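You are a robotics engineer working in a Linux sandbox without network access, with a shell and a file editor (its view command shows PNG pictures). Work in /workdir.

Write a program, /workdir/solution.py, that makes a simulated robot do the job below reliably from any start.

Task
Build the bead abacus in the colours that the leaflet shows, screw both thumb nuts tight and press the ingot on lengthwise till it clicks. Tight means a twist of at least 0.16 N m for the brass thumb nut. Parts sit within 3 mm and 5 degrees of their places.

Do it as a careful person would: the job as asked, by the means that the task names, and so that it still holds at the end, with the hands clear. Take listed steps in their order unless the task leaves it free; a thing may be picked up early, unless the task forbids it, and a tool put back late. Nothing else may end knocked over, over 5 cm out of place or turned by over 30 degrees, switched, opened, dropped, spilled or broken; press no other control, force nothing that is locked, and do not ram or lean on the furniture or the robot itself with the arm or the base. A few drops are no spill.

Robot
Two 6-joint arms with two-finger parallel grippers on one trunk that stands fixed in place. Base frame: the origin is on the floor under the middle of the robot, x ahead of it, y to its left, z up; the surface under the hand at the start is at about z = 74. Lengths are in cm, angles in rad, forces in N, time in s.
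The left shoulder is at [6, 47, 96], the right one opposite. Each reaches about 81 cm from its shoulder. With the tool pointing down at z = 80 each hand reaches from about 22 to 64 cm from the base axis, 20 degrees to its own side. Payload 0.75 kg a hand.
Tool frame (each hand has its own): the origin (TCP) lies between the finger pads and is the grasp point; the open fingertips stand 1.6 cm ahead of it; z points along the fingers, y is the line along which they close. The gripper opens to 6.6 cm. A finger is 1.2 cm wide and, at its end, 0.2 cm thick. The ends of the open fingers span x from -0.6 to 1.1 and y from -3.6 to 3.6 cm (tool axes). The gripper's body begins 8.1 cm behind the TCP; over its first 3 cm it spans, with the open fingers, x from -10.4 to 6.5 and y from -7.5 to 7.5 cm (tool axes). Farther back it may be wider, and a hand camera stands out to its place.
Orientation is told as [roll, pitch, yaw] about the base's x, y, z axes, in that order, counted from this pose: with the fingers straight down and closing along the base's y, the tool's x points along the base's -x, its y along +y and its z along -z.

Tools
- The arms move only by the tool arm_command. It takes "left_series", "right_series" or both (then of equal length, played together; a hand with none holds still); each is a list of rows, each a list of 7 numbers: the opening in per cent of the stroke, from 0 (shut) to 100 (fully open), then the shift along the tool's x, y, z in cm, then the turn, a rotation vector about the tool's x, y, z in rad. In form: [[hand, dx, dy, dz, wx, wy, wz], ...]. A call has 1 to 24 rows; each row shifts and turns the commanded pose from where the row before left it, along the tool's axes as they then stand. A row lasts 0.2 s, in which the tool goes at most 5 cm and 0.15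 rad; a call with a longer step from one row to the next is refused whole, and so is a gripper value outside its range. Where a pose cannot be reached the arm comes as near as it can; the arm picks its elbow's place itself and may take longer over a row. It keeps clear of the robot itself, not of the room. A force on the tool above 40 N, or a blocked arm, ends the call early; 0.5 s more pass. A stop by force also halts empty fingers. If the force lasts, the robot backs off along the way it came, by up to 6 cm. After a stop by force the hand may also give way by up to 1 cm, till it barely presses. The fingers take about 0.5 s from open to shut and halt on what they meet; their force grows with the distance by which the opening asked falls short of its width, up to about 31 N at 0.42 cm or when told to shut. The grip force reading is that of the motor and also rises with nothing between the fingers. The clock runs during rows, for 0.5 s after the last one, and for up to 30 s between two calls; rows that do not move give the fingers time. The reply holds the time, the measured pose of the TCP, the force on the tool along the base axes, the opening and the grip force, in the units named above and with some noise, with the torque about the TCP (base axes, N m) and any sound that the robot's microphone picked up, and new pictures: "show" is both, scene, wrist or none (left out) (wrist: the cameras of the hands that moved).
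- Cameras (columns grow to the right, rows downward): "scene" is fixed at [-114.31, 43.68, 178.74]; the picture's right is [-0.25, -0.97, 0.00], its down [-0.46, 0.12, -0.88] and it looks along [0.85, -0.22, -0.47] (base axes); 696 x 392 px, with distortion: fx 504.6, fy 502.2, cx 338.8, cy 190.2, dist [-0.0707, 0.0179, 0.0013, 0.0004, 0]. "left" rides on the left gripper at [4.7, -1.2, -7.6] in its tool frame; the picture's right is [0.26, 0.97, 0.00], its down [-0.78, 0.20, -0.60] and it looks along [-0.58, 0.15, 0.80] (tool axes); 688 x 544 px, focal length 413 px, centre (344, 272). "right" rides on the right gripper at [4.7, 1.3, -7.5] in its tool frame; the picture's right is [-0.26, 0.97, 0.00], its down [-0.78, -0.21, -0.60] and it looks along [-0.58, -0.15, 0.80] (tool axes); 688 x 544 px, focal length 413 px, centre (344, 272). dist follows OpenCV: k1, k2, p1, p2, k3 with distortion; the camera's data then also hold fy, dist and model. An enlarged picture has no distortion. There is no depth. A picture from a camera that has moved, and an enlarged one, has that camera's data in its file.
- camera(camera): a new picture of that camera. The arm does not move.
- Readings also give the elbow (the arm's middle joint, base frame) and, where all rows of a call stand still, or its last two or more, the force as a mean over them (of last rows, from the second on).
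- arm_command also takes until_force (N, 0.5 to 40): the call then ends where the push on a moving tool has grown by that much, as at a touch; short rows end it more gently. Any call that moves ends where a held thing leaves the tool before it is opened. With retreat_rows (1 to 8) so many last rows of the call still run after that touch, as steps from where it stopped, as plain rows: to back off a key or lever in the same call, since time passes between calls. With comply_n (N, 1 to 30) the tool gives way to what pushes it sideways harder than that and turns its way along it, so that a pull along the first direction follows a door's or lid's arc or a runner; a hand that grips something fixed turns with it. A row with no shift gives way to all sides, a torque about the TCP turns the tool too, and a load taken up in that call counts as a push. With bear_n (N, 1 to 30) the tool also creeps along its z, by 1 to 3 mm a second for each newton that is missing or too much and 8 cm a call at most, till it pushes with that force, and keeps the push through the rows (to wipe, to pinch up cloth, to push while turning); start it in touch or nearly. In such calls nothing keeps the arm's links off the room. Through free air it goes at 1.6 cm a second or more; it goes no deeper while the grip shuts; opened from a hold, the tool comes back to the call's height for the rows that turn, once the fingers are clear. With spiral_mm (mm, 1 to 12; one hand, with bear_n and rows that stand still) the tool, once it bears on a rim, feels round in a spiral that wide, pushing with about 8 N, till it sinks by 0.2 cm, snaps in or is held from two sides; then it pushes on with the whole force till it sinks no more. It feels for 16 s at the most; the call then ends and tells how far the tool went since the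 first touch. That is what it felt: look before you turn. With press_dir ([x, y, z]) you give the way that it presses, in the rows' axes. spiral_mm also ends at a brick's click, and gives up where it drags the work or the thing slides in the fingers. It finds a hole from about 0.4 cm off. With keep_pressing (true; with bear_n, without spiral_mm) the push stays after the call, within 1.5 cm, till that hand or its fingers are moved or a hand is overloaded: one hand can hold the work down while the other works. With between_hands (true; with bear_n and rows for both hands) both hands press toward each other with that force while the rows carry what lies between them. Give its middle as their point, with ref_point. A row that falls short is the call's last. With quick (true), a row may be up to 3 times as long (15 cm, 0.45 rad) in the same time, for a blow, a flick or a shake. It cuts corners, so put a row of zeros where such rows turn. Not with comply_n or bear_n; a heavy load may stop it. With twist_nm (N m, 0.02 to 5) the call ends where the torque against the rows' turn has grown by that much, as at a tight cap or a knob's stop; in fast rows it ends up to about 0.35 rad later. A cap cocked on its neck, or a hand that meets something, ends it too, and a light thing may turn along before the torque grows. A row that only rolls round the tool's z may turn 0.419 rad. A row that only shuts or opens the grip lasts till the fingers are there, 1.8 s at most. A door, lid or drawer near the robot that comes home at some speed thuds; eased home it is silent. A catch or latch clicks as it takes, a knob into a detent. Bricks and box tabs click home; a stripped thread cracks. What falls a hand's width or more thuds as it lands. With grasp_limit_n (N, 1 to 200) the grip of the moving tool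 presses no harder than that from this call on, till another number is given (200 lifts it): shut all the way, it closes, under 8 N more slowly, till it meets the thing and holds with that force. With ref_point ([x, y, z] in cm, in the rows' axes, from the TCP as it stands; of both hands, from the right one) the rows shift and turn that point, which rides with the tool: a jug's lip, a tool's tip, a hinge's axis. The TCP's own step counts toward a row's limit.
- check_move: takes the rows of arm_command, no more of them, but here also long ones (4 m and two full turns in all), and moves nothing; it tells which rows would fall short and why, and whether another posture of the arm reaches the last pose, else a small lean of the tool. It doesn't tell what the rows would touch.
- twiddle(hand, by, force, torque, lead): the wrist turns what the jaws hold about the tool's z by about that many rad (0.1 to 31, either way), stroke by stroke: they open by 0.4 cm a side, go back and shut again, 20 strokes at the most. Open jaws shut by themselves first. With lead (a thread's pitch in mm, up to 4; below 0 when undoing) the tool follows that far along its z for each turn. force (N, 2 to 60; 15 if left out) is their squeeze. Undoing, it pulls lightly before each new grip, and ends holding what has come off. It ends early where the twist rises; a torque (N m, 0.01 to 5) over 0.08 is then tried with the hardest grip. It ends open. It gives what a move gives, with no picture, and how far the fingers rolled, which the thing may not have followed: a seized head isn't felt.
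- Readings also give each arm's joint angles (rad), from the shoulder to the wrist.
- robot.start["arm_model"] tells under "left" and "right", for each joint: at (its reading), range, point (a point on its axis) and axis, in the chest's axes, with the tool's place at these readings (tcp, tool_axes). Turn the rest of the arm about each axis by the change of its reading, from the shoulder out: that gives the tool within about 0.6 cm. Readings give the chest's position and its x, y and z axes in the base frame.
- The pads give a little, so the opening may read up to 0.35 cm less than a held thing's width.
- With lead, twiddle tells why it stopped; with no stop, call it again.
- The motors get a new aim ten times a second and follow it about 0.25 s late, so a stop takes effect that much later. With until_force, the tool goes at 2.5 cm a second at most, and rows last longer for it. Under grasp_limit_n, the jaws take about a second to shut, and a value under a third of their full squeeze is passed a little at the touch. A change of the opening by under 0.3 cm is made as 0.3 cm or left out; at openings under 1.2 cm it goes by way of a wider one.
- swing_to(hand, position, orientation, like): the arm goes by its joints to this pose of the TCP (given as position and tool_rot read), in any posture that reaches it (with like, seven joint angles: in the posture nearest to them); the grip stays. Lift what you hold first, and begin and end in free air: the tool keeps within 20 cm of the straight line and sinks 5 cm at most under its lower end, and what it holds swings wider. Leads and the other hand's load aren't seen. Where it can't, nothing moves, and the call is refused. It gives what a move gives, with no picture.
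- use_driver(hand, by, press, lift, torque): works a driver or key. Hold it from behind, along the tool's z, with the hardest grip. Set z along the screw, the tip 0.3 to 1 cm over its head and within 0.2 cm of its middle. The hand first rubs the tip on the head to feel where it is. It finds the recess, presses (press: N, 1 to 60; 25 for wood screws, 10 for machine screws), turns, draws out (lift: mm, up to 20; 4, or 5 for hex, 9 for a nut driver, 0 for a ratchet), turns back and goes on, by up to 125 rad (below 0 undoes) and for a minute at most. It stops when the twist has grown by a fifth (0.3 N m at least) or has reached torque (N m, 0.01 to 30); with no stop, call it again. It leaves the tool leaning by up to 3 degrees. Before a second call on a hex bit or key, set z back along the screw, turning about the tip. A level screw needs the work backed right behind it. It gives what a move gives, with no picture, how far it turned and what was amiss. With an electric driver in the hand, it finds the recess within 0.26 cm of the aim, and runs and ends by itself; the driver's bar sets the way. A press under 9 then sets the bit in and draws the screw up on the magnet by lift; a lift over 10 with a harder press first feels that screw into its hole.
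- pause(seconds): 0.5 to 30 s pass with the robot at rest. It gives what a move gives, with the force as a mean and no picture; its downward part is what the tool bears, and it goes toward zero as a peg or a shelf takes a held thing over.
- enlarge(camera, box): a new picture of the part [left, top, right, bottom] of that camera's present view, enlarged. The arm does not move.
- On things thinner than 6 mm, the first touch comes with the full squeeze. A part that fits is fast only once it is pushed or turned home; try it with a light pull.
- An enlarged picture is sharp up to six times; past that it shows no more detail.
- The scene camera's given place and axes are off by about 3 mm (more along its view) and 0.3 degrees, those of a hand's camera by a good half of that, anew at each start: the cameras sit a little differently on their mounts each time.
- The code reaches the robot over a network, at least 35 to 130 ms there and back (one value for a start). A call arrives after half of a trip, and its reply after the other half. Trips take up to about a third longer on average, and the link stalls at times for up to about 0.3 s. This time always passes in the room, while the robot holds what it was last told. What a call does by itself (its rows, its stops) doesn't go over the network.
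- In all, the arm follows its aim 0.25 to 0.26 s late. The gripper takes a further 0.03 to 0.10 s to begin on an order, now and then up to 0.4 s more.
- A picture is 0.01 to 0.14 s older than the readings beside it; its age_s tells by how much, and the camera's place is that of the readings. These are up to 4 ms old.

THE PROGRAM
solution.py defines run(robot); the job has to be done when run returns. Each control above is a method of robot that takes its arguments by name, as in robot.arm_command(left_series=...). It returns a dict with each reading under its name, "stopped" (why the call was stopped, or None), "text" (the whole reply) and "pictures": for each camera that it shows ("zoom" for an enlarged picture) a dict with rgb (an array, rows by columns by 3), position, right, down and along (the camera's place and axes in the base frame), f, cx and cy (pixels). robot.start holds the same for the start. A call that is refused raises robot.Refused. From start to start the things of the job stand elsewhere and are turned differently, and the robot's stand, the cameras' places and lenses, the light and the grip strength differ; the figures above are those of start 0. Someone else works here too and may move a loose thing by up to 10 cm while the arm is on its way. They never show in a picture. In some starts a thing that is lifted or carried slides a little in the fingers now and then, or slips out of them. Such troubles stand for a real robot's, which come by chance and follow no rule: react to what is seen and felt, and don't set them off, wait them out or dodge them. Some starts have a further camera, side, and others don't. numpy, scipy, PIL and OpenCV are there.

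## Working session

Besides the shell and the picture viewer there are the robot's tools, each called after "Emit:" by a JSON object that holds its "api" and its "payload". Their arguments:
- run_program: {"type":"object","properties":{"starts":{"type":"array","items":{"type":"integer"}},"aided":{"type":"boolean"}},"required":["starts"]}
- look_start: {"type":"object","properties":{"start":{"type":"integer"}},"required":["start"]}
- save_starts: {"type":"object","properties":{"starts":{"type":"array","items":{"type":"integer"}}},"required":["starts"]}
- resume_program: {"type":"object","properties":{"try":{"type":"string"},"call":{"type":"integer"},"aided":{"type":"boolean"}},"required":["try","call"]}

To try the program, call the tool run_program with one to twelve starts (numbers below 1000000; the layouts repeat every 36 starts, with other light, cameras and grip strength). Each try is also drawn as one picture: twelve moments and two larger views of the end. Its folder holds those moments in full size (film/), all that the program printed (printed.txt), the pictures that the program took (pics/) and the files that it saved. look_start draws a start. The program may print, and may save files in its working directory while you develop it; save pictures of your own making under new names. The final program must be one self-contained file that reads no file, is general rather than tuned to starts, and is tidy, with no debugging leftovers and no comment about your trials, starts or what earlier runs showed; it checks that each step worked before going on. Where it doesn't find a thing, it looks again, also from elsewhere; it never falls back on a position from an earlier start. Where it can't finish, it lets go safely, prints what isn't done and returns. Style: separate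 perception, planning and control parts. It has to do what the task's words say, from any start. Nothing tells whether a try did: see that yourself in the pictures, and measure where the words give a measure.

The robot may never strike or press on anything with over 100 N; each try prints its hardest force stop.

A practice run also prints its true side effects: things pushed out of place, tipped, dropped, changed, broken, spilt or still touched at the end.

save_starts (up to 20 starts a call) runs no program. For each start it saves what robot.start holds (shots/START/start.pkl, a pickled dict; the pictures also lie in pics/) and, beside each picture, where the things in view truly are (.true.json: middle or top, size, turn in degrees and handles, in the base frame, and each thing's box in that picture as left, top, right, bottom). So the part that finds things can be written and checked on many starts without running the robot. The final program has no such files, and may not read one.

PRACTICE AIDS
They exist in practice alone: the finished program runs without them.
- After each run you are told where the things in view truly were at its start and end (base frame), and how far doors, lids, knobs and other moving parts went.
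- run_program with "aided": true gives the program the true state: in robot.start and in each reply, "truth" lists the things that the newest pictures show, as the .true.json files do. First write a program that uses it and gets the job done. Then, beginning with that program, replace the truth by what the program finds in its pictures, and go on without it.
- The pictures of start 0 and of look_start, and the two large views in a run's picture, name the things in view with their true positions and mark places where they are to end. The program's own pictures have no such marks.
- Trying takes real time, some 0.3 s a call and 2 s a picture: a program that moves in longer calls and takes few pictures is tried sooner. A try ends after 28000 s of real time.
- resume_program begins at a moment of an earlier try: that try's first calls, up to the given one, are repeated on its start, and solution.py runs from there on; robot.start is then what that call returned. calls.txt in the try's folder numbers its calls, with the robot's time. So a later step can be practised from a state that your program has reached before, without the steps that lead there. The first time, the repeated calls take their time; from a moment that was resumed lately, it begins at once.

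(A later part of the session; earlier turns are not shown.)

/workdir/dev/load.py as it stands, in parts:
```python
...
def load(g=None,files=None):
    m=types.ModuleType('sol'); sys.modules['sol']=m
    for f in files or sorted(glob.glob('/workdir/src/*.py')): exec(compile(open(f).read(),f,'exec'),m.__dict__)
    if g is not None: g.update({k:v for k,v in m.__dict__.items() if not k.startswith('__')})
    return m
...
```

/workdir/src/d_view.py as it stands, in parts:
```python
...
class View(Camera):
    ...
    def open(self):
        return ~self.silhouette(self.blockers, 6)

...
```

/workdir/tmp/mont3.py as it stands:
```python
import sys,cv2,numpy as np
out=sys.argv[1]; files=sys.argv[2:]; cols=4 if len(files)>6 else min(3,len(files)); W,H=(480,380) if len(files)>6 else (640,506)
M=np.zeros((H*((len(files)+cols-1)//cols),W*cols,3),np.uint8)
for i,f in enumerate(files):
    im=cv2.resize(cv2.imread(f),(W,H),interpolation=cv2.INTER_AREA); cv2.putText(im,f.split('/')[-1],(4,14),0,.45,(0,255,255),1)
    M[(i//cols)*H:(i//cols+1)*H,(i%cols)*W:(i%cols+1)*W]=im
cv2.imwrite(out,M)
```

```bash
cd /workdir && P=runs/042_start959788/pics; python3 tmp/mont3.py tmp/m1.png $P/{608,611,617,619,621,624,627,631,633,635,639,642,647,649,652,655}_right.png; python3 tmp/mont3.py tmp/m2.png $P/{658,663,665,667,830,834,837,840,845,942,946,949,1050,1053,1057,1093}_right.png; sed -n '560,660p' runs/042_start959788/calls.txt | cut -c1-200 | tr '\n' ';'
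```

```text
560 918.9 s arm_command;561 918.9 s camera;562 920.1 s arm_command;563 921.7 s arm_command;564 923.5 s arm_command;565 925.5 s arm_command;566 925.5 s camera;567 927.1 s arm_command;568 927.2 s camera;569 928.8 s arm_command;570 928.9 s camera;571 930.7 s arm_command;572 935.9 s arm_command;573 936.0 s camera;574 938.2 s arm_command;575 939.8 s arm_command;576 939.9 s camera;577 941.7 s arm_command;578 943.4 s arm_command;579 945.4 s arm_command;580 945.5 s camera;581 947.1 s arm_command;582 947.1 s camera;583 948.7 s arm_command;584 948.7 s camera;585 950.4 s arm_command;586 955.8 s arm_command;587 957.4 s arm_command;588 957.5 s camera;589 959.6 s arm_command;590 961.2 s arm_command;591 961.3 s camera;592 962.5 s arm_command;593 964.0 s arm_command;594 965.8 s arm_command;595 967.8 s arm_command;596 967.8 s camera;597 969.4 s arm_command;598 969.5 s camera;599 971.1 s arm_command;600 971.2 s camera;601 973.0 s arm_command;602 977.4 s arm_command;603 977.4 s camera;604 979.6 s arm_command;605 981.2 s arm_command;606 981.3 s camera;607 982.5 s arm_command;608 984.1 s arm_command;609 985.8 s arm_command;610 987.8 s arm_command;611 987.9 s camera;612 989.5 s arm_command;613 989.5 s camera;614 991.2 s arm_command;615 991.2 s camera;616 993.1 s arm_command;617 994.7 s arm_command;618 999.7 s arm_command;619 1001.7 s arm_command;620 1003.4 s arm_command;621 1004.2 s arm_command;622 1005.4 s arm_command;623 1007.7 s arm_command;624 1008.7 s arm_command;625 1010.5 s arm_command;626 1012.8 s arm_command;627 1013.6 s swing_to;628 1014.4 s swing_to;629 1017.2 s arm_command;630 1017.3 s camera;631 1019.7 s arm_command;632 1019.8 s camera;633 1023.8 s arm_command;634 1023.8 s camera;635 1029.2 s arm_command;636 1031.0 s arm_command;637 1031.0 s camera;638 1033.2 s arm_command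;639 1033.3 s camera;640 1035.5 s arm_command;641 1035.6 s camera;642 1038.1 s arm_command;643 1040.9 s arm_command;644 1041.0 s camera;645 1043.4 s arm_command;646 1043.4 s camera;647 1047.4 s arm_command;648 1047.5 s camera;649 1052.9 s arm_command;650 1054.6 s arm_command;651 1054.7 s camera;652 1056.9 s arm_command;653 1057.0 s camera;654 1059.2 s arm_command;655 1059.2 s camera;656 1061.8 s arm_command;657 1067.7 s arm_command;658 1067.7 s camera;659 1069.7 s arm_command;660 1071.3 s arm_command;
```

View /workdir/tmp/m1.png

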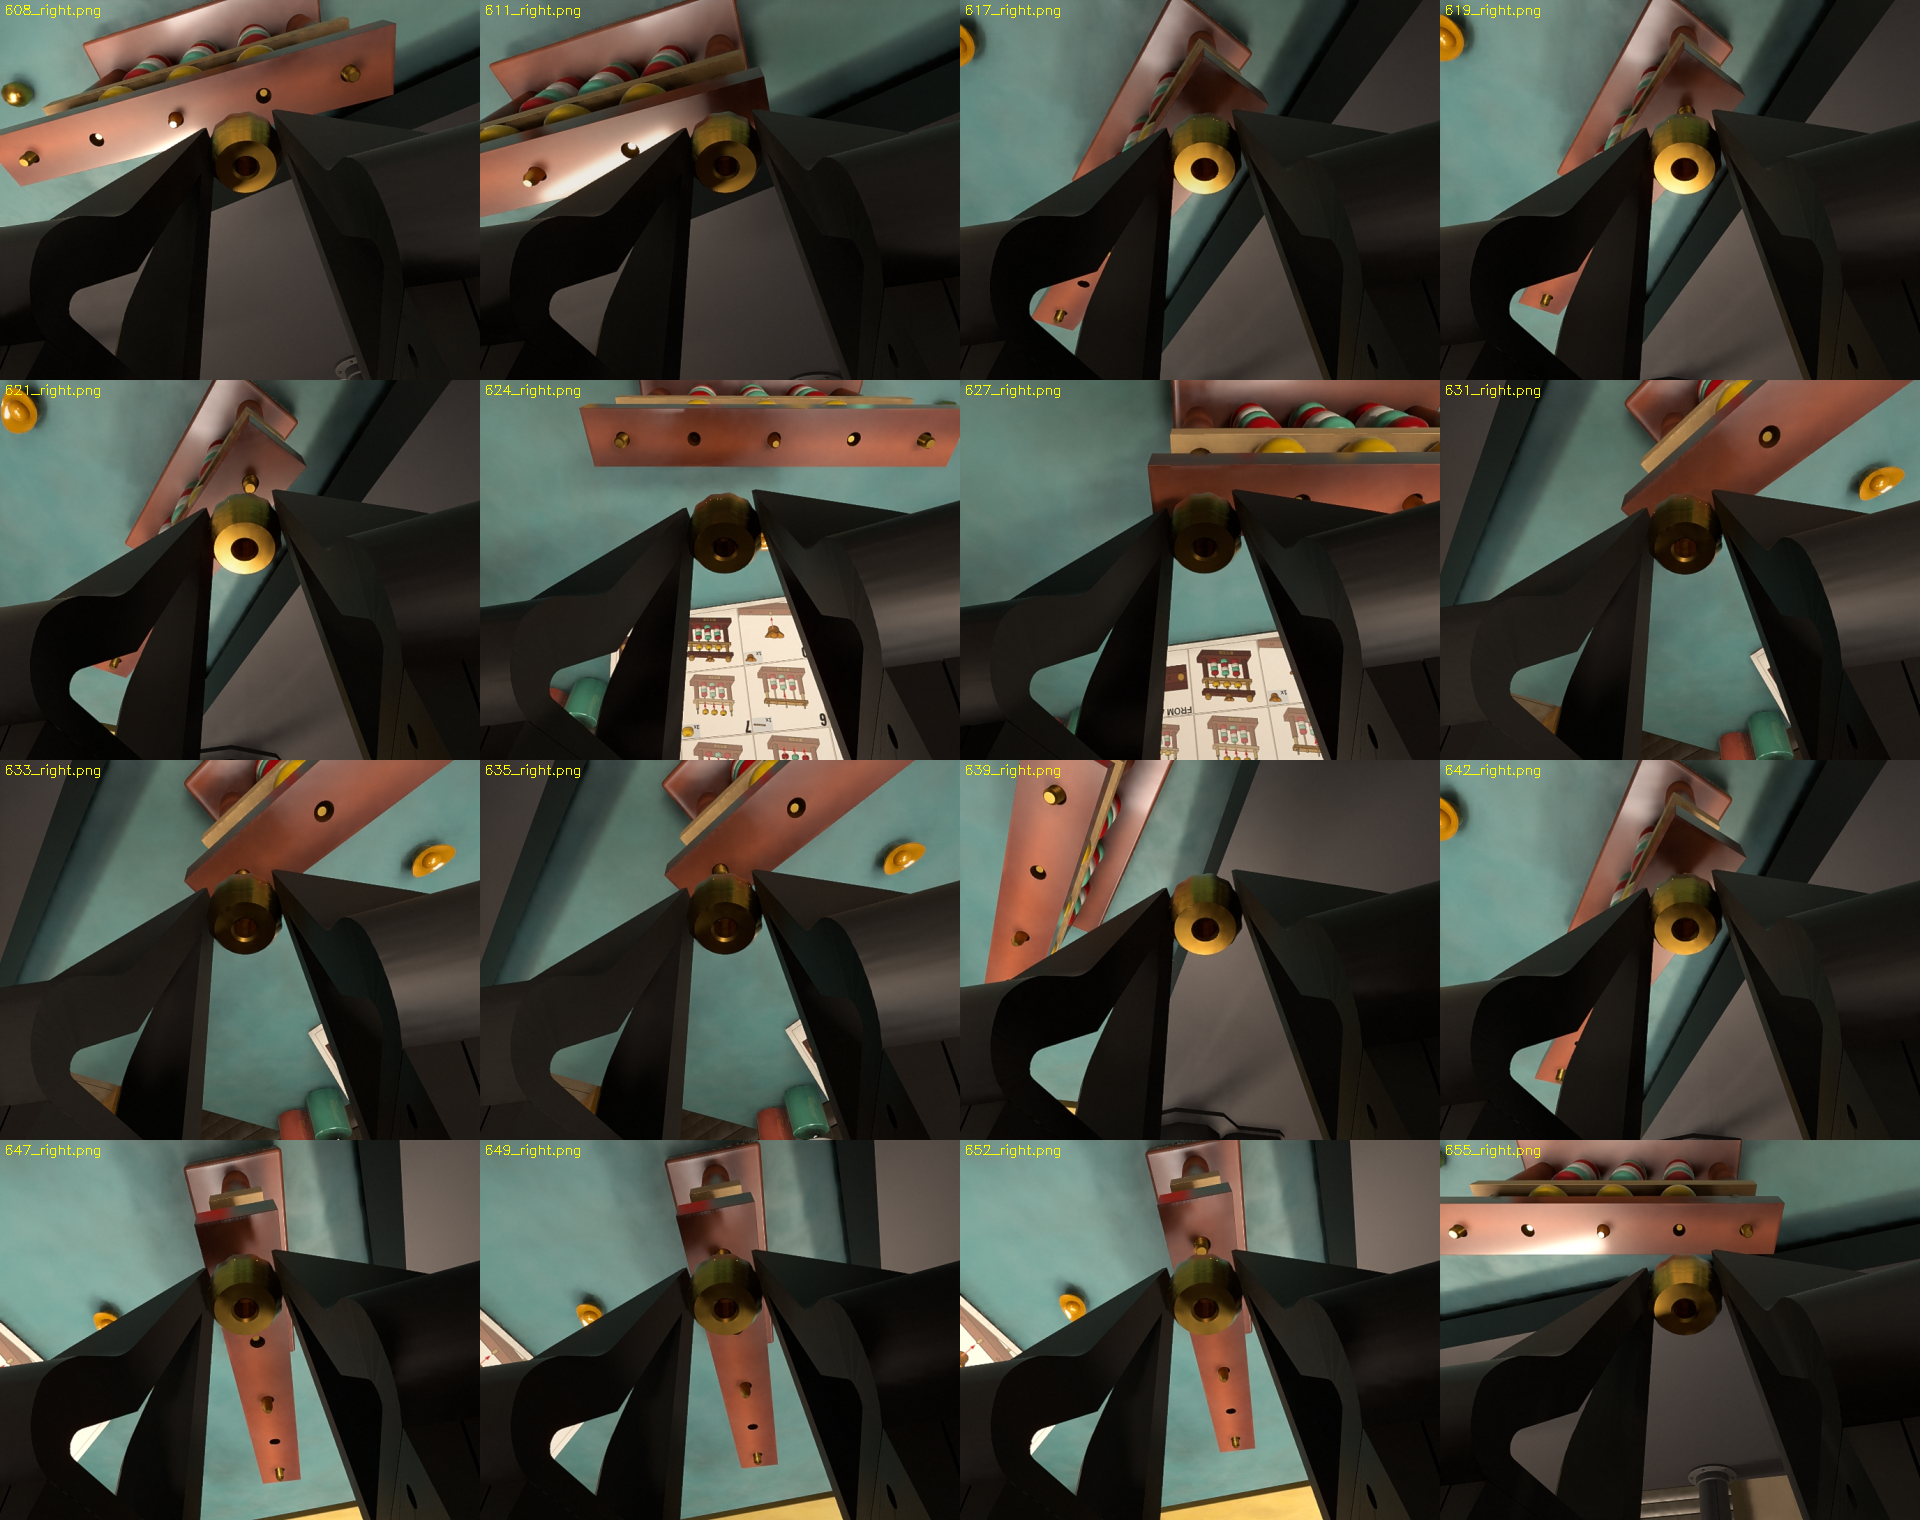

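```bash
cd /workdir && P=runs/042_start959788/pics; ls $P/*.png | xargs -n1 basename | awk -F_ '$1>490 && $1<606' | sort -n | tr '\n' ' '
```

```text
493_left.png 496_left.png 502_left.png 512_left.png 514_left.png 521_left.png 524_left.png 527_left.png 530_left.png 536_left.png 541_left.png 544_left.png 547_left.png 551_left.png 557_left.png 562_left.png 565_left.png 568_left.png 571_left.png 576_left.png 579_right.png 584_right.png 587_right.png 590_right.png 593_right.png 598_right.png 600_right.png 604_right.png 
```

```bash
cd /workdir && cat src/h_arm.py src/f_seen_close.py src/f_scene.py
```

```text
# ---------------------------------------------------------------- control: one arm


class Setback(Exception):
    """A step did not go as it should; it may be tried again after a fresh look."""


class Lost(Setback):
    """A part has slipped out of the fingers."""


class Resisted(Setback):
    """A turn has ended at the twist that was asked for."""


class Arm:
    """Drives one arm by its joints, allowing for their offsets, sag and friction."""
    PLAY = np.array([0.0055, 0.0113, 0.0072, 0.003, 0.001, 0.0055])     # half the friction band
    LEARNING = np.array([0.4, 0.6, 0.4, 0.3, 0.3, 0.3])
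    STIFFNESS = np.array([130.0, 260.0, 230.0, 60.0, 80.0, 15.0])       # N m per rad
    SAG = 1e-4 * np.array([[0, 6.7, 0, 0, 0, 0], [0, 2.7, 3.2, 0, 0, 0], [0, 1.3, 1.7, 0, 3.0, 0]])
    ROW_SHIFT, ROW_TURN = 4.4, 0.135

    def __init__(self, robot, side):
        self.robot, self.side, self.partner = robot, side, None
        self.sign = 1 if side == "left" else -1
        self.model = Kinematics(robot.start, side)
        self.reply = robot.start
        self.offsets = np.zeros(6)          # true joint angles minus their readings
        self.bias = np.zeros(6)             # how far they trail beyond sag and friction
        self.lift = 0.0                     # how much higher the hand is in close work than they tell
        self.levellings = 0                 # how many looks that rests on
        self.command = self._command_for(self.q)
        self.opening = FULL_OPENING
        self.first_picture = robot.start["pictures"][side]
        self.told_mount = inv(self.told_pose) @ camera_frame(self.first_picture)
        self.mount = self.told_mount        # the camera in the tool frame
        self.sounds = ""

    # readings

    @property
    def told_pose(self):
        R = Rotation.from_euler("xyz", self.reply[self.side + "_tool_rot"]).as_matrix()
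        return pose(self.reply[self.side + "_position"], R @ DOWN)

    @property
    def reading(self):
        listed = np.array(self.reply[self.side + "_joint angles"])[Kinematics.JOINTS]
        return self._joints_at(self.told_pose, listed)

    def _joints_at(self, T, about_these):
        exact = self.model.inverse(T)
        return exact if np.all(np.abs(exact - about_these) < 0.05) else about_these

    @property
    def q(self):
        return self.reading + self.offsets

    @property
    def pose(self):
        return shifted(self.model.forward(self.q), self.lift * UP)

    @property
    def width(self):
        return self.reply[self.side + "_gripper_width"]

    @property
    def push(self):
        """How hard the tool is pushed upward."""
        return self.reply.get(self.side + "_mean force", self.reply[self.side + "_wrist_force"])[2]

    def snapshot(self):
        """A picture from this hand with the joint readings that belong to it."""
        picture = self.robot.camera(camera=self.side)["pictures"][self.side]
        return picture, self._joints_at(camera_frame(picture) @ inv(self.told_mount), self.reading)

    def view_of(self, picture, readings, lift=0.0):
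        tool = shifted(self.model.forward(readings + self.offsets), lift * UP)
        return View(picture, tool @ self.mount, [(finger_shape(self.width), tool)])

    def view(self):
        return self.view_of(*self.snapshot(), self.lift)

    def level(self, excess):
        """Corrects the hand's height after a look in which things seemed by `excess` too high."""
        self.levellings += 1
        self.lift -= excess / min(self.levellings + 0.4, 5.0)

    # commands

    def _call(self, name, **arguments):
        try:
            self.reply = getattr(self.robot, name)(**arguments)
        except self.robot.Refused as refusal:
            raise Setback(f"a move of the {self.side} arm was refused: {refusal}") from None
        self.sounds += "".join(line for line in self.reply["text"].splitlines()
                               if line.startswith("heard"))
        stop = self.reply["stopped"]
        if stop or "out of reach" in self.reply["text"]:
            self.command = self._command_for(self.q)
        if stop:
            if "left the tool" in stop:
                raise Lost(f"a part slipped out of the {self.side} hand")
            raise (Resisted if "torque grew" in stop else Setback)(f"the {self.side} arm was {stop}")

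    def _send(self, steps, **options):
        """Plays rows of [shift, turn]."""
        percent = float(np.clip(100 * self.opening / FULL_OPENING, 0, 100))
        rows = [[percent, *map(float, step)] for step in steps]
        for first in range(0, len(rows), 24):
            self._call("arm_command", **{self.side + "_series": rows[first:first + 24]}, **options)

    def _rows(self, commands):
        """The shifts and turns that lead from each of these joint commands to the next."""
        T = self.model.forward(commands)
        step = inv(T[:-1]) @ T[1:]
        return np.hstack([step[:, :3, 3], rotation_vector(step[:, :3, :3])])

    def _steps(self, start, end, speed):
        """Rows that take the commanded joints evenly from start to end, easing in and out."""
        def between(shares):
            return self._rows(start + np.outer(shares, end - start))

        probe = between(np.linspace(0, 1, 17))
        rows = 16 / speed * max(norm(probe[:, :3], axis=1).max() / self.ROW_SHIFT,
                                norm(probe[:, 3:], axis=1).max() / self.ROW_TURN)
        sizes = [1.0] if rows < 0.4 else [0.5, *[1.0] * int(np.ceil(max(rows - 1.3, 0))), 0.55, 0.25]
        return list(between(np.append(0, np.cumsum(sizes)) / np.sum(sizes)))

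    def _drive(self, commands, speed, rest=1):
        steps = []
        for command in commands:
            steps += self._steps(self.command, command, speed)
            self.command = command
        self._send(steps + [np.zeros(6)] * rest)

    def _command_for(self, q, way=0):
        """The command that brings the joints to q when they come from the given directions."""
        elbow, wrist, tool = self.model.links(q)
        outward = about(2, q[0] * self.model.signs[0])[:, 0]
        levers = np.diff([self.model.shoulder, elbow, wrist, tool[:3, 3]], axis=0) @ outward
        return q - self.offsets - levers @ self.SAG + self.bias + self.PLAY * way

    def follow(self, path, speed=1.0, free=True):
        """Goes through joint angles in turn. In free air it learns how far the arm trails."""
        previous, command, commands = self.q, self.command, []
        for q in path:
            way = np.sign(q - previous) * (np.abs(q - previous) > 0.0015)
            command = np.where(way != 0, self._command_for(q, way), command)
            commands.append(command)
            before, previous = previous, q
        self._drive(commands, speed)
        if free:
            moved = (self.q - before) * way > 0.001
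            self.bias = self.bias + np.where(moved, self.LEARNING * np.clip(q - self.q, -0.015, 0.015),
                                             0.002 * way)

    def joints_for(self, tool):
        q = self.model.inverse(shifted(tool, -self.lift * UP))
        command = self._command_for(q)
        if not np.all((command > self.model.low) & (command < self.model.high)):
            raise Setback(f"a pose is out of the {self.side} arm's reach")
        return q

    def move(self, tool, speed=0.5, free=True):
        """A short, nearly straight move."""
        self.follow([self.joints_for(tool)], speed, free)

    def swing(self, tool):
        """A move by the robot's own planner, which also puts the command beyond doubt."""
        command = self._command_for(self.joints_for(tool))
        T = self.model.forward(command)
        self._call("swing_to", hand=self.side, position=T[:3, 3].tolist(),
                   orientation=Rotation.from_matrix(T[:3, :3] @ DOWN).as_euler("xyz").tolist(),
                   like=np.insert(command, 2, 0.0).tolist())
        self.command = command

    def aim(self, goal, point, tolerance, sinking=False):
        """Sets a point of the tool over its place in the goal pose, and the tool's yaw as well.

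        Only the wrist moves, whose joints stick least. With `sinking` it allows for the
        sideways drift of `sink`. Returns how far off the point stays.
        """
        for tries_left in range(8, -1, -1):
            J = self.model.jacobian(self.q, point)
            miss = apply(goal, point) - apply(self.pose, point)
            miss = miss[:2] - sinking * J[:2, 1] / J[2, 1] * miss[2]
            turn = rotation_vector(goal[:3, :3] @ self.pose[:3, :3].T)[2]
            off = np.hypot(norm(miss), tolerance[0] / tolerance[1] * turn)
            if off < tolerance[0] or not tries_left:
                return off
            step = np.clip(np.linalg.solve(J[[0, 1, 5], 3:], [*miss, turn]), -0.1, 0.1)
            self.follow([self.q + np.append([0, 0, 0], step)])

    def sink(self, depth, point=(0, 0, 0)):
        """Lowers a point of the tool by the shoulder alone, so that no other joint can stray.

        Returns by how much it fell short.
        """
        step, goal = -depth / self.model.jacobian(self.q, point)[2, 1], self.pose[2, 3] - depth
        self.follow([self.q + step * np.eye(6)[1]], speed=0.15, free=False)
        return self.pose[2, 3] - goal

    def press(self, force, over):
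        """Presses down by `force` more, and steers the TCP back over the given place."""
        J = self.model.jacobian(self.q)
        steer = np.linalg.solve(J, [*(over - self.pose[:2, 3]), 0, 0, 0, 0])
        self._drive([self.command - force * J[2] / 100 / self.STIFFNESS + 0.7 * steer], 0.15, rest=2)

    def relax(self):
        """Stops pushing and twisting: the command goes to where the arm is."""
        resting = self._command_for(self.q)
        strained = np.abs(self.command - resting) > self.PLAY + 0.006
        if strained.any():
            self._drive([np.where(strained, resting, self.command)], 0.3, rest=0)

    def roll(self, angle, per_row):
        """Turns the tool about its z axis."""
        rows = int(abs(angle) / per_row) + 1
        self.command = self.command + np.eye(6)[5] * self.model.signs * angle
        self._send([[0, 0, 0, 0, 0, angle / rows]] * rows + [np.zeros(6)])

    def twist_up(self, torque, point):
        """Half a turn about a point of the tool, or less. Returns whether the twist rose to `torque`."""
        change = np.outer(np.arange(24) * self.ROW_TURN, np.eye(6)[5] * self.model.signs)
        stray = (self.model.forward(self.q + change) - self.pose)[:, :2] @ np.append(point, 1)
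        change[:, 3:5] = -stray @ inv(self.model.jacobian(self.q, point)[:2, 3:5]).T
        rows, self.command = self._rows(self.command + change), self.command + change[-1]
        try:
            self._send([*rows, np.zeros(6)], twist_nm=torque)
        except Resisted:
            return True
        return False

    @property
    def rolled(self):
        """How far the wrist is turned about the tool's z axis from the middle of its range."""
        return self.reading[5] * self.model.signs[5]

    def grip(self, opening):
        self.opening = opening
        self._send([np.zeros(6)] * 2)
# ---------------------------------------------------------------- perception: close up

NEARLY_UPRIGHT = np.array([0.4, 0.4, 0.15, 0.005, 0.005, 0.03])     # likely error of the foot's pose


def search_pose(view, shape, expected, freedom, shifts, spread=8, enough=0.75, **options):
    """Fits a shape from one start after another, till one fit is convincing."""
    best = Fit(expected)
    for shift in sorted(shifts, key=norm):
        fit = fit_pose(view, shape, shifted(expected, shift), freedom, spread=spread, **options)
        best = max(best, fit, key=lambda fit: fit.support * (fit.count >= 25))
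        if best.support > enough:
            break
    return best


def looks_like(view, kind, fit):
    """Whether a body whose outline fits has the right colour, rather than a rival's of its shape.

    In deep shadow any colour is near the table's, so a clear outline overrules that one.
    """
    own = ON_EDGE.get(kind, kind)
    rivals = COLOURS if own in COLOURS else (own,)
    if fit.support < 0.8:
        rivals += ("table",)
    return material([view], (SHAPES[kind], fit.pose), rivals) == own


def fit_loose(view, scene, part):
    """Two fits of a loose part: at the height where it lay, and at that which its size tells."""
    around = [(scene.shape_of(other), other.pose) for other in [scene.foot, *scene.parts]
              if other is not part and other.gap(part.xy) < 12]
    turn = 0.0 if part.kind in ROUND else 0.2 if part.kind == "ingot" else 0.05
    shape = SHAPES[part.kind]
    level = search_pose(view, shape, part.pose, np.array([0.5, 0.5, 0.06, 0, 0, turn]),
                        grid([-0.6, 0, 0.6], [-0.6, 0, 0.6], [0]), blockers=around)
    sight = Part(part.kind, level.pose).middle - view.eye
    sized = search_pose(view, shape, level.pose, np.array([0.4, 0.4, 0.4, 0, 0, turn]),
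                        np.outer([-0.7, -0.35, 0, 0.35, 0.7], sight / sight[2]), spread=3, enough=0.9,
                        blockers=around)
    return level, sized


def excess_height(view, scene, part):
    """How much too high a part seems to lie; None if that is unsure, as with a nut's gleaming rim."""
    sized = fit_loose(view, scene, part)[1]
    sure = part.kind != "nut" and sized.support > 0.8 and looks_like(view, part.kind, sized)
    return sized.pose[2, 3] - part.pose[2, 3] if sure else None


def locate_part(view, scene, part):
    """A loose part's exact pose; None if it no longer lies where it did."""
    level, sized = fit_loose(view, scene, part)
    fits = max(level.support, sized.support - 0.1) > 0.42
    return level.pose if fits and looks_like(view, part.kind, level) else None


def locate_foot(view, scene, expected, held=(), reach=2):
    """The foot's pose, as this view has it; None if it isn't within some mm times `reach`."""
    steps = 0.7 * np.arange(-reach, reach + 1)
    shifts = grid(steps, steps, [-0.45, 0, 0.45] if reach else [0])
    fit = search_pose(view, scene.shape_of(scene.foot), expected, NEARLY_UPRIGHT,
                      shifts[norm(shifts, axis=1) <= 0.81 * reach], blockers=held)
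    return fit.pose if fit.support > 0.55 and fit.count > 50 else None


def locate_held(view, tool, part):
    """The pose in the tool frame of a part between the fingers; None if it isn't there."""
    skew = 0.15 if part.kind == "ingot" else 0.02
    shifts = grid([-0.6, 0, 0.6], [0], [-0.5, 0, 0.5]) @ tool[:3, :3].T
    fit = search_pose(view, SHAPES[part.kind], tool @ part.pose,
                      np.array([0.3, 0.1, 0.2, 0.015, 0.05, skew]), shifts, axes=tool[:3, :3])
    return inv(tool) @ fit.pose if fit.support > 0.5 else None


def locate_nut(view, expected):
    """The pose of a nut on its stud, between the open fingers; None if it isn't there."""
    fit = search_pose(view, SHAPES["nut"], expected, np.array([0.4, 0.4, 0.25, 0, 0, 0]),
                      grid([-0.35, 0, 0.35], [-0.35, 0, 0.35], [0]))
    return fit.pose if fit.support > 0.5 else None


def stayed_put(before, after, shape, T, held):
    """Whether the second view shows a body's edges as the first did, and in the same places."""
    T = fit_pose(before, shape, T, NEARLY_UPRIGHT, blockers=[held], spread=8).pose
    points, normals = visible_edges(before, shape, T, [held])
    carried = (held[0], after.frame @ inv(before.frame) @ held[1])
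    both = after.inside(after.project(points), 6) & ~after.hidden(points, [*after.blockers, carried])
    across = normals[both, None] * np.arange(-4, 5)[:, None]

    def profiles(view, slack=0):
        shades = np.log(view.sample(view.rgb, view.project(points[both])[:, None] + across + slack) + 10)
        shades = (shades - shades.mean(1, keepdims=True)).reshape(len(shades), -1)
        return shades / np.hypot(norm(shades, axis=1, keepdims=True), 0.15)

    first = profiles(before)
    likeness = max((first * profiles(after, slack)).sum() for slack in grid([-1, 0, 1], [-1, 0, 1]))
    return likeness > 0.7 * (first**2).sum()


def locate_mounted(view, scene, foot, slot):
    """The pose in the foot of a slot's part, if one of the right kind is on that pin.

    Nuts and the ingot are also looked for above their seats, where they stand till fastened.
    """
    heights = (0, 0.3, 0.6) if slot.kind in FASTENED else (0,)
    turn = 0.3 * (slot.kind == "ingot")
    fit = search_pose(view, SHAPES[slot.kind], foot @ slot.pose, np.array([0.1, 0.1, 0.15, 0, 0, turn]),
                      np.outer(heights, UP), spread=5,
                      blockers=[(scene.shape_of(scene.foot, but=[slot]), foot)])
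    return inv(foot) @ fit.pose if fit.support > 0.5 and looks_like(view, slot.kind, fit) else None


def is_seated(slot, seen):
    """Whether a part with this pose in the foot is within 3 mm and 5 degrees of its place."""
    off = inv(slot.pose) @ seen
    return norm(off[:3, 3]) < 0.3 and abs(yaw_of(off)) < rad(5)
# ---------------------------------------------------------------- perception: the leaflet

# Where on the sheet the bead steps show the middle one of their three new beads.
BEAD_STEPS = np.array([[-5.05, 21.6], [5.05, 22.05], [15.2, 22.55], [-15.15, 14.1], [5.05, 15.4]])
NEXT_ROD = np.array([1.27, -0.18])


def on_sheet(leaflet, places):
    return apply(leaflet @ SHEET, np.insert(places, 2, 0.0, axis=-1))


def find_leaflet(views, table):
    """The stand of the sheet for which the views show paper inside its edge and none outside."""
    places = grid(np.arange(-24, 24.1, 2), np.arange(-3, 34, 2))
    gap = outline_gap(places, upright(0, SHEET_SIZE[1] / 2, 0), SHEET_SIZE)
    places, wanted = places[gap > -3.5], -np.sign(gap[gap > -3.5])
    papers = []
    for view in views:
        red, blue, light = np.moveaxis(view.tint, -1, 0)
        paper = (np.abs(red - 0.25) < 0.2) & (np.abs(blue) < 0.15) & (light > -0.15)
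        papers.append(np.pad((np.float32(paper) - 0.35) * view.open, 1))
    stands = grid(np.arange(44, 84, 3), np.arange(-39, 40, 3), rad(np.arange(-130, -49, 10)))
    for step in (1.0, 0.35, 0.0):
        frames = pose(np.insert(stands[:, :2], 2, table, axis=1), about(2, stands[:, 2]))
        points = on_sheet(frames, places)
        score = sum(view.sample(paper, view.project(points) + 1) @ wanted
                    for view, paper in zip(views, papers))
        stands = stands[score.argmax()] + step * grid(*[np.arange(-3, 4)] * 3) * [1, 1, rad(3)]
    return frames[score.argmax()] if score.max() > 40 else None


def locate_leaflet(view, leaflet):
    """The leaflet's exact pose, by an outline that parts paper from the rest, as printed lines don't."""
    best, best_score = None, 0.8
    for shift in np.arange(-12, 12.1, 1.2):
        fit = fit_pose(view, SHEET_SHAPE, leaflet @ upright(shift, 0, 0),
                       np.array([0.5, 0.5, 0.2, 0.01, 0.01, 0.02]), spread=8)
        if fit.support > 0.6 and fit.count > 90:
            points, normals = visible_edges(view, SHEET_SHAPE, fit.pose)
            across = view.project(points)[:, None] + normals[:, None] * [[-3.5], [3.5]]
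            steps = np.diff(np.log(view.sample(view.rgb, across) + 4), axis=1)[:, 0]
            if (score := fit.support * np.mean(norm(steps, axis=1) > 0.15)) > best_score:
                best, best_score = fit.pose, score
    return best


def read_leaflet(sights):
    """The colours of the five rows of beads from the bottom up, with None for an unread row.

    Each sight is a view with the leaflet's pose in it.
    The rows are the same from either side, so both outer beads vote on one colour.
    """
    patch = grid(np.linspace(-0.25, 0.25, 5), np.linspace(-0.12, 0.2, 4))
    votes = np.zeros((len(BEAD_STEPS), 2, len(COLOURS)))
    for view, leaflet in sights:
        for (row, step), rod in product(enumerate(BEAD_STEPS), (-1, 0, 1)):
            centres = np.array([step + rod * NEXT_ROD, step + [-3.9, 0]])
            pixels = view.project(on_sheet(leaflet, centres[:, None] + patch))
            if view.inside(pixels).all() and view.sample(np.uint8(view.open), pixels).all():
                bead, paper = np.log(view.sample(view.rgb, pixels) + 4).mean(1)
                red, green, blue = bead - paper
                lead = {"red": red - green - 0.1, "green": 2 * (green - red), "white": 0.17,
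                        "yellow": green - blue - 0.05}
                votes[row, abs(rod), COLOURS.index(max(lead, key=lead.get))] += 1
    clear = (votes.max(-1) > votes.sum(-1) / 2).all(-1)
    return [(COLOURS[outer], COLOURS[middle], COLOURS[outer]) if read else None
            for (middle, outer), read in zip(votes.argmax(-1), clear)]


# ---------------------------------------------------------------- perception: the whole table


def pooled_fit(views, shape, expected, blockers=()):
    """The pose of a thing on the table by the view that shows it best, and its support in all views."""
    fits = [fit_pose(view, shape, expected, on_table(0.5, 0.04), blockers=blockers) for view in views]
    best, counts = max(fits, key=lambda fit: fit.support**3 * fit.count), [fit.count for fit in fits]
    return best, np.dot([fit.support for fit in fits], counts) / (sum(counts) + 20)


def find_foot(views, table):
    for x, y, yaw in Plan(views, table + 2.2).search(FOOT_SIZE, rad(np.arange(0, 180, 4)), 1.2):
        fit, _ = pooled_fit(views, SHAPES["foot"], upright(x, y, table, yaw))
        if fit.support > 0.5:
            return Part("foot", fit.pose)
    return None


def find_bars(views, table, tall, kinds):
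    """Those of these bars that lie flat on the table or stand on edge there."""
    bars = {}
    for x, y, yaw in Plan(views, table + 1.2, tall).search((20, 2.8), rad(np.arange(0, 180, 3)), 1.1):
        guess = upright(x, y, table, yaw)
        kind = material(views, (SHAPES["beam"], guess))
        if kind in kinds and kind not in bars:
            (flat, for_flat), (edgewise, for_edgewise) = (pooled_fit(views, SHAPES[name], guess, tall)
                                                          for name in (kind, EDGEWISE + kind))
            if for_edgewise > max(for_flat, 0.75):
                bars[kind] = Part(EDGEWISE + kind, edgewise.pose)
            elif for_flat > 0.53:
                bars[kind] = Part(kind, flat.pose)
    return list(bars.values())


def find_small_parts(views, table, plan, bars):
    """Merges what the views show singly, and drops what another view shows to be bare table."""
    sightings = [part for view in views for part in spot_small_parts(view, table)]
    parts = []
    while sightings:
        group = max(([other for other in sightings if norm(other.xy - part.xy) < 1.0]
                     for part in sightings), key=len)
        sightings = [part for part in sightings if part not in group]
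        kind = Counter(part.kind for part in group).most_common(1)[0][0]
        group = [part for part in group if part.kind == kind]
        xy = np.median([part.xy for part in group], 0)
        yaw = np.angle(sum(np.exp(2j * yaw_of(part.pose)) for part in group)) / 2
        apart = all(other.gap(xy) > 0.7 for other in parts + bars)
        if apart and plan.covered[Plan.cell(xy + circle(0.6, 0)[:, :2])].mean() > 0.7:
            parts.append(Part(kind, upright(*xy, table, yaw)))
    return parts


class Scene:
    """What lies where on the table, from a round of views."""

    def __init__(self, views, table, leaflet, foot, earlier=None):
        self.table, self.leaflet, self.foot = table, leaflet, foot
        self.mounted = earlier.mounted if earlier else []   # parts on the foot, posed in its frame
        self.misses = earlier.misses if earlier else []     # tool poses that led to a setback
        if earlier and abs(wrap(yaw_of(foot.pose) - yaw_of(earlier.foot.pose))) > np.pi / 2:
            foot.pose = foot.pose @ upright(0, 0, 0, np.pi)
        tall = [(self.shape_of(foot), foot.pose), (Shape([LEAFLET]), leaflet)]
        plan = Plan(views, table + 0.9, tall)
        bars = find_bars(views, table, tall, set(BARS) - {slot.kind for slot in self.mounted})
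        self.parts = bars + find_small_parts(views, table, plan, bars)
        self._map_the_rest(plan)

    def place_foot(self, seen):
        """Notes the foot as standing on the table, with its pins' tips where a view had them."""
        self.foot.pose = upright(*apply(seen, UP * RAIL_TOP)[:2], self.table, yaw_of(seen))

    def shape_of(self, part, but=()):
        """A part's shape; the foot's takes in what is mounted on it."""
        if part is not self.foot:
            return SHAPES[part.kind]
        return Shape(SHAPES["foot"].solids + [Solid(apply(slot.pose, solid.corners))
                                              for slot in self.mounted if slot not in but
                                              for solid in SHAPES[slot.kind].solids])

    def _map_the_rest(self, plan):
        """Distance maps: to the table's edge, and to small and large things that aren't ours."""
        def opened(cells, width):
            disc = cv2.getStructuringElement(cv2.MORPH_ELLIPSE, (int(width / Plan.CELL) | 1,) * 2)
            return cv2.morphologyEx(np.uint8(cells), cv2.MORPH_OPEN, disc) > 0

        pieces, _ = ndimage.label(opened(plan.bare, 2.0))
        top = pieces == np.bincount(pieces.ravel())[1:].argmax() + 1
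        top = cv2.fillConvexPoly(np.uint8(top), cv2.convexHull(cv2.findNonZero(np.uint8(top))), 1) > 0
        strange = plan.covered & top
        for part in [self.foot, *self.parts]:
            strange &= part.gap(Plan.XY) > 1.0
        self.to_edge = Plan.distance_to(~top)
        self.to_clutter = {3.0: Plan.distance_to(opened(strange, 1.2)),     # by likely height
                           14.0: Plan.distance_to(opened(strange, 4.0))}
```

Emit:
{"api": "save_starts", "payload": {"starts": [959788]}}

```text
shots/959788: start.pkl, pics/000_scene.true.json, pics/000_right.true.json, pics/000_left.true.json
```

```bash
cd /workdir && P=runs/042_start959788/pics; python3 tmp/mont3.py tmp/m1.png $P/{579,584,587,590,593,598,600,604}_right.png $P/{571,576}_left.png $P/{608,611}_right.png; sed -n '525,560p' runs/042_start959788/calls.txt | cut -c1-200 | tr '\n' ';'; cat dev/unlogged.py; cat dev/build.py
```

```text
525 862.9 s arm_command;526 865.8 s arm_command;527 865.8 s camera;528 870.1 s arm_command;529 873.3 s arm_command;530 873.4 s camera;531 875.1 s arm_command;532 876.6 s arm_command;533 877.8 s arm_command;534 877.9 s camera;535 880.3 s arm_command;536 883.1 s arm_command;537 883.2 s camera;538 884.9 s arm_command;539 886.2 s arm_command;540 886.3 s camera;541 887.3 s arm_command;542 889.5 s arm_command;543 889.6 s camera;544 891.2 s arm_command;545 892.3 s arm_command;546 894.5 s arm_command;547 898.0 s arm_command;548 898.0 s camera;549 901.5 s arm_command;550 901.6 s camera;551 903.4 s arm_command;552 904.9 s arm_command;553 906.1 s arm_command;554 906.2 s camera;555 908.6 s arm_command;556 914.0 s arm_command;557 915.2 s arm_command;558 915.3 s camera;559 917.3 s arm_command;560 918.9 s arm_command;"""dev: rebuild calibrated views from the pictures of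 a try that kept no log"""
import sys,glob,os,json,pickle; sys.path.insert(0,'/workdir/dev')
from load import *
class R: pass
def picture(f):
    p=json.load(open(f[:-4]+'.json')); p['rgb']=cv2.imread(f)[...,::-1].copy(); return p
def setup(S,d):
    s=d.split('start')[-1]; r=R(); r.start=pickle.load(open(f'/workdir/shots/{s}/start.pkl','rb'))
    job=S.Job(r); arms={a.side:a for a in job.arms}
    files=sorted(glob.glob(d+'/pics/*_left.png')+glob.glob(d+'/pics/*_right.png'),key=lambda f:int(os.path.basename(f).split('_')[0]))
    files=[f for f in files if int(os.path.basename(f).split('_')[0])>0]
    def shot(f):
        a=arms[f[:-4].split('_')[-1]]; p=picture(f)
        return a,p,a.model.inverse(S.camera_frame(p)@S.inv(a.told_mount))
    job.calibrate([shot(f) for f in files[:12]])
    def view(f,width=6.6):
        if not os.path.exists(f): f=f'{d}/pics/{f}.png'
        a,p,q=shot(f); a.reply=dict(a.reply,**{a.side+'_gripper_width':width}); return a.view_of(p,q),a.model.forward(q+a.offsets),a
    return job,view,files
"""python3 dev/build.py            -> final self-contained solution.py
python3 dev/build.py dev [replay_dir upto]  -> logging stub round a snapshot of the source"""
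import sys,glob,time,os
src='\n\n'.join(open(f).read() for f in sorted(glob.glob('/workdir/src/*.py')))
compile(src,'solution.py','exec')
if len(sys.argv)==1: open('/workdir/solution.py','w').write(src); print('final',src.count('\n'),'lines'); sys.exit()
name='/workdir/snap/%s.py'%time.strftime('%d_%H%M%S'); open(name,'w').write(src)
skip=int(os.environ.get('SKIP',0))
args=', %r, %d'%('/workdir/'+sys.argv[2],int(sys.argv[3])) if len(sys.argv)>3 else ''
open('/workdir/solution.py','w').write(f'''import os
os.environ['OMP_NUM_THREADS']=os.environ['OPENBLAS_NUM_THREADS']='1'
import sys; sys.path.insert(0,'/workdir/dev')
from load import load
from tap import Tap
import tracer,traceback
def run(robot):
    S=load(files=[{name!r}]); tap=Tap(robot{args}); out=open('trace.txt','w'); tracer.install(S,tap,out)
    init=S.Job.__init__
    def skipping(j,r): init(j,r); j.steps_done={skip}
    S.Job.__init__=skipping
    if {os.environ.get('PATCH','')!r}: exec(open('/workdir/'+{os.environ.get('PATCH','')!r}).read(),dict(S=S,tap=tap,out=out))
    try: S.run(tap)
    except BaseException: traceback.print_exc(file=out); out.flush(); print('CRASH')
''')
print(name)
```

View /workdir/tmp/m1.png

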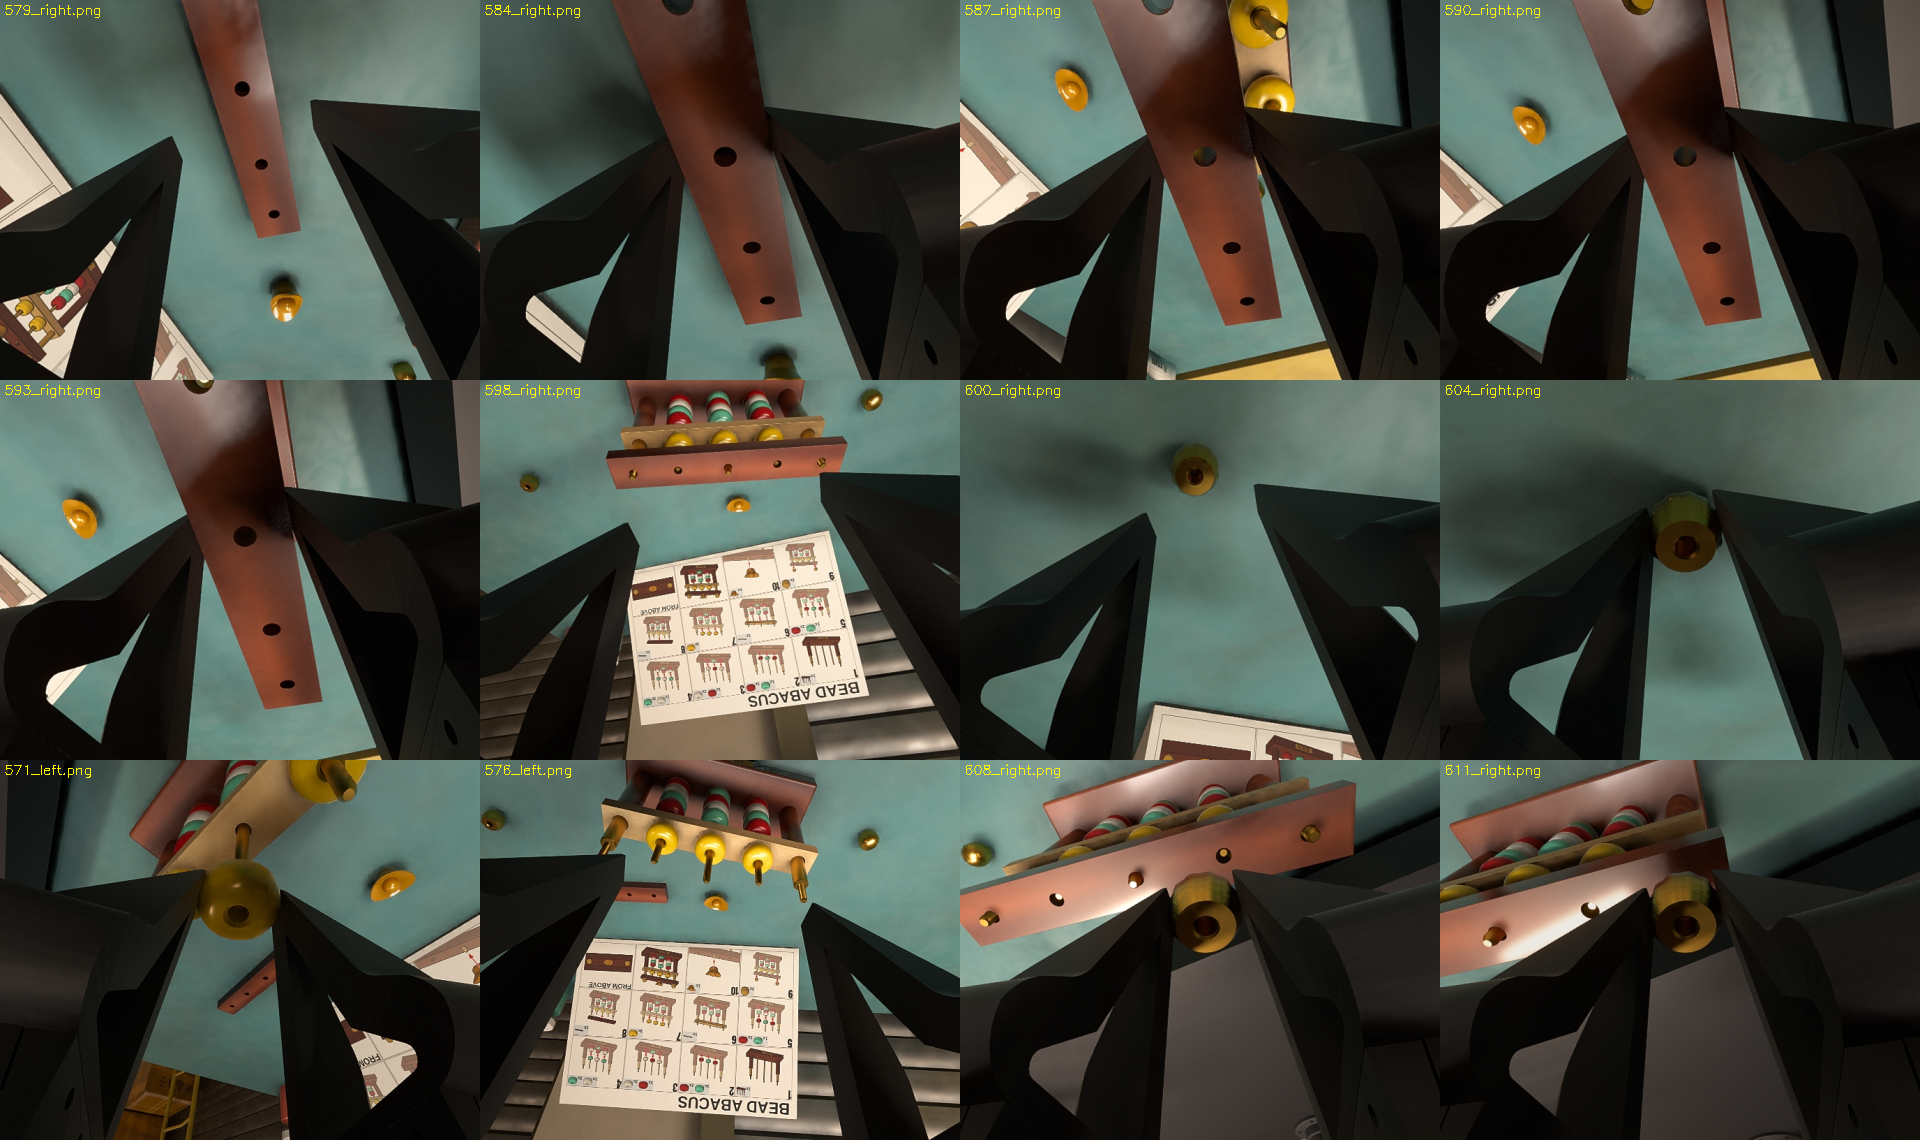

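```bash
cd /workdir && P=runs/042_start959788/pics; ls $P/*.png | xargs -n1 basename | awk -F_ '$1<200' | sort -n | tr '\n' ' '; grep -n swing runs/042_start959788/calls.txt | tr '\n' ';'; python3 - <<'E'
import json
for c in ('scene',):
    t=json.load(open(f'shots/959788/pics/000_{c}.true.json'))
    for x in (t if isinstance(t,list) else t.get('things',t)):
        if 'nut' in str(x).lower(): print(x)
E
```

```text
000_left.png 000_right.png 000_scene.png 005_left.png 007_left.png 010_left.png 014_left.png 016_left.png 019_left.png 023_right.png 025_right.png 028_right.png 032_right.png 034_right.png 037_right.png 041_left.png 045_left.png 051_left.png 062_left.png 066_left.png 081_right.png 094_right.png 105_right.png 109_right.png 119_right.png 123_right.png 133_left.png 135_left.png 138_left.png 141_left.png 143_left.png 145_left.png 149_right.png 151_right.png 153_right.png 157_right.png 159_right.png 161_right.png 165_left.png 180_left.png 182_left.png 185_left.png 188_left.png 190_left.png 192_left.png 196_right.png 198_right.png 1:1 1.9 s swing_to;2:2 3.6 s swing_to;106:106 212.1 s swing_to;107:107 212.8 s swing_to;148:148 292.0 s swing_to;149:149 292.8 s swing_to;627:627 1013.6 s swing_to;628:628 1014.4 s swing_to;852:852 1356.0 s swing_to;853:853 1356.8 s swing_to;961:961 1518.3 s swing_to;962:962 1519.1 s swing_to;1001:1001 1587.2 s swing_to;1002:1002 1587.9 s swing_to;1109:1109 1748.2 s swing_to;1110:1110 1749.0 s swing_to;1172:1172 1852.3 s swing_to;1173:1173 1853.1 s swing_to;1219:1219 1931.3 s swing_to;1220:1220 1932.2 s swing_to;
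```

```bash
cd /workdir && P=runs/042_start959788/pics; python3 tmp/mont3.py tmp/m1.png $P/{023,025,081,094,105,109,119,123,149,151,153,161}_right.png; sed -n '84,108p' runs/042_start959788/calls.txt | tr '\n' ';'
```

```text
84 173.5 s camera;85 175.1 s arm_command;86 176.7 s arm_command;87 177.9 s arm_command;88 177.9 s camera;89 180.3 s arm_command;90 183.8 s arm_command;91 185.6 s arm_command;92 187.3 s arm_command;93 188.7 s arm_command;94 191.1 s arm_command;95 196.7 s arm_command;96 196.8 s camera;97 198.4 s arm_command;98 200.0 s arm_command;99 201.2 s arm_command;100 201.2 s camera;101 203.6 s arm_command;102 205.6 s arm_command;103 206.7 s arm_command;104 208.7 s arm_command;105 211.3 s arm_command;106 212.1 s swing_to;107 212.8 s swing_to;108 215.8 s arm_command;
```

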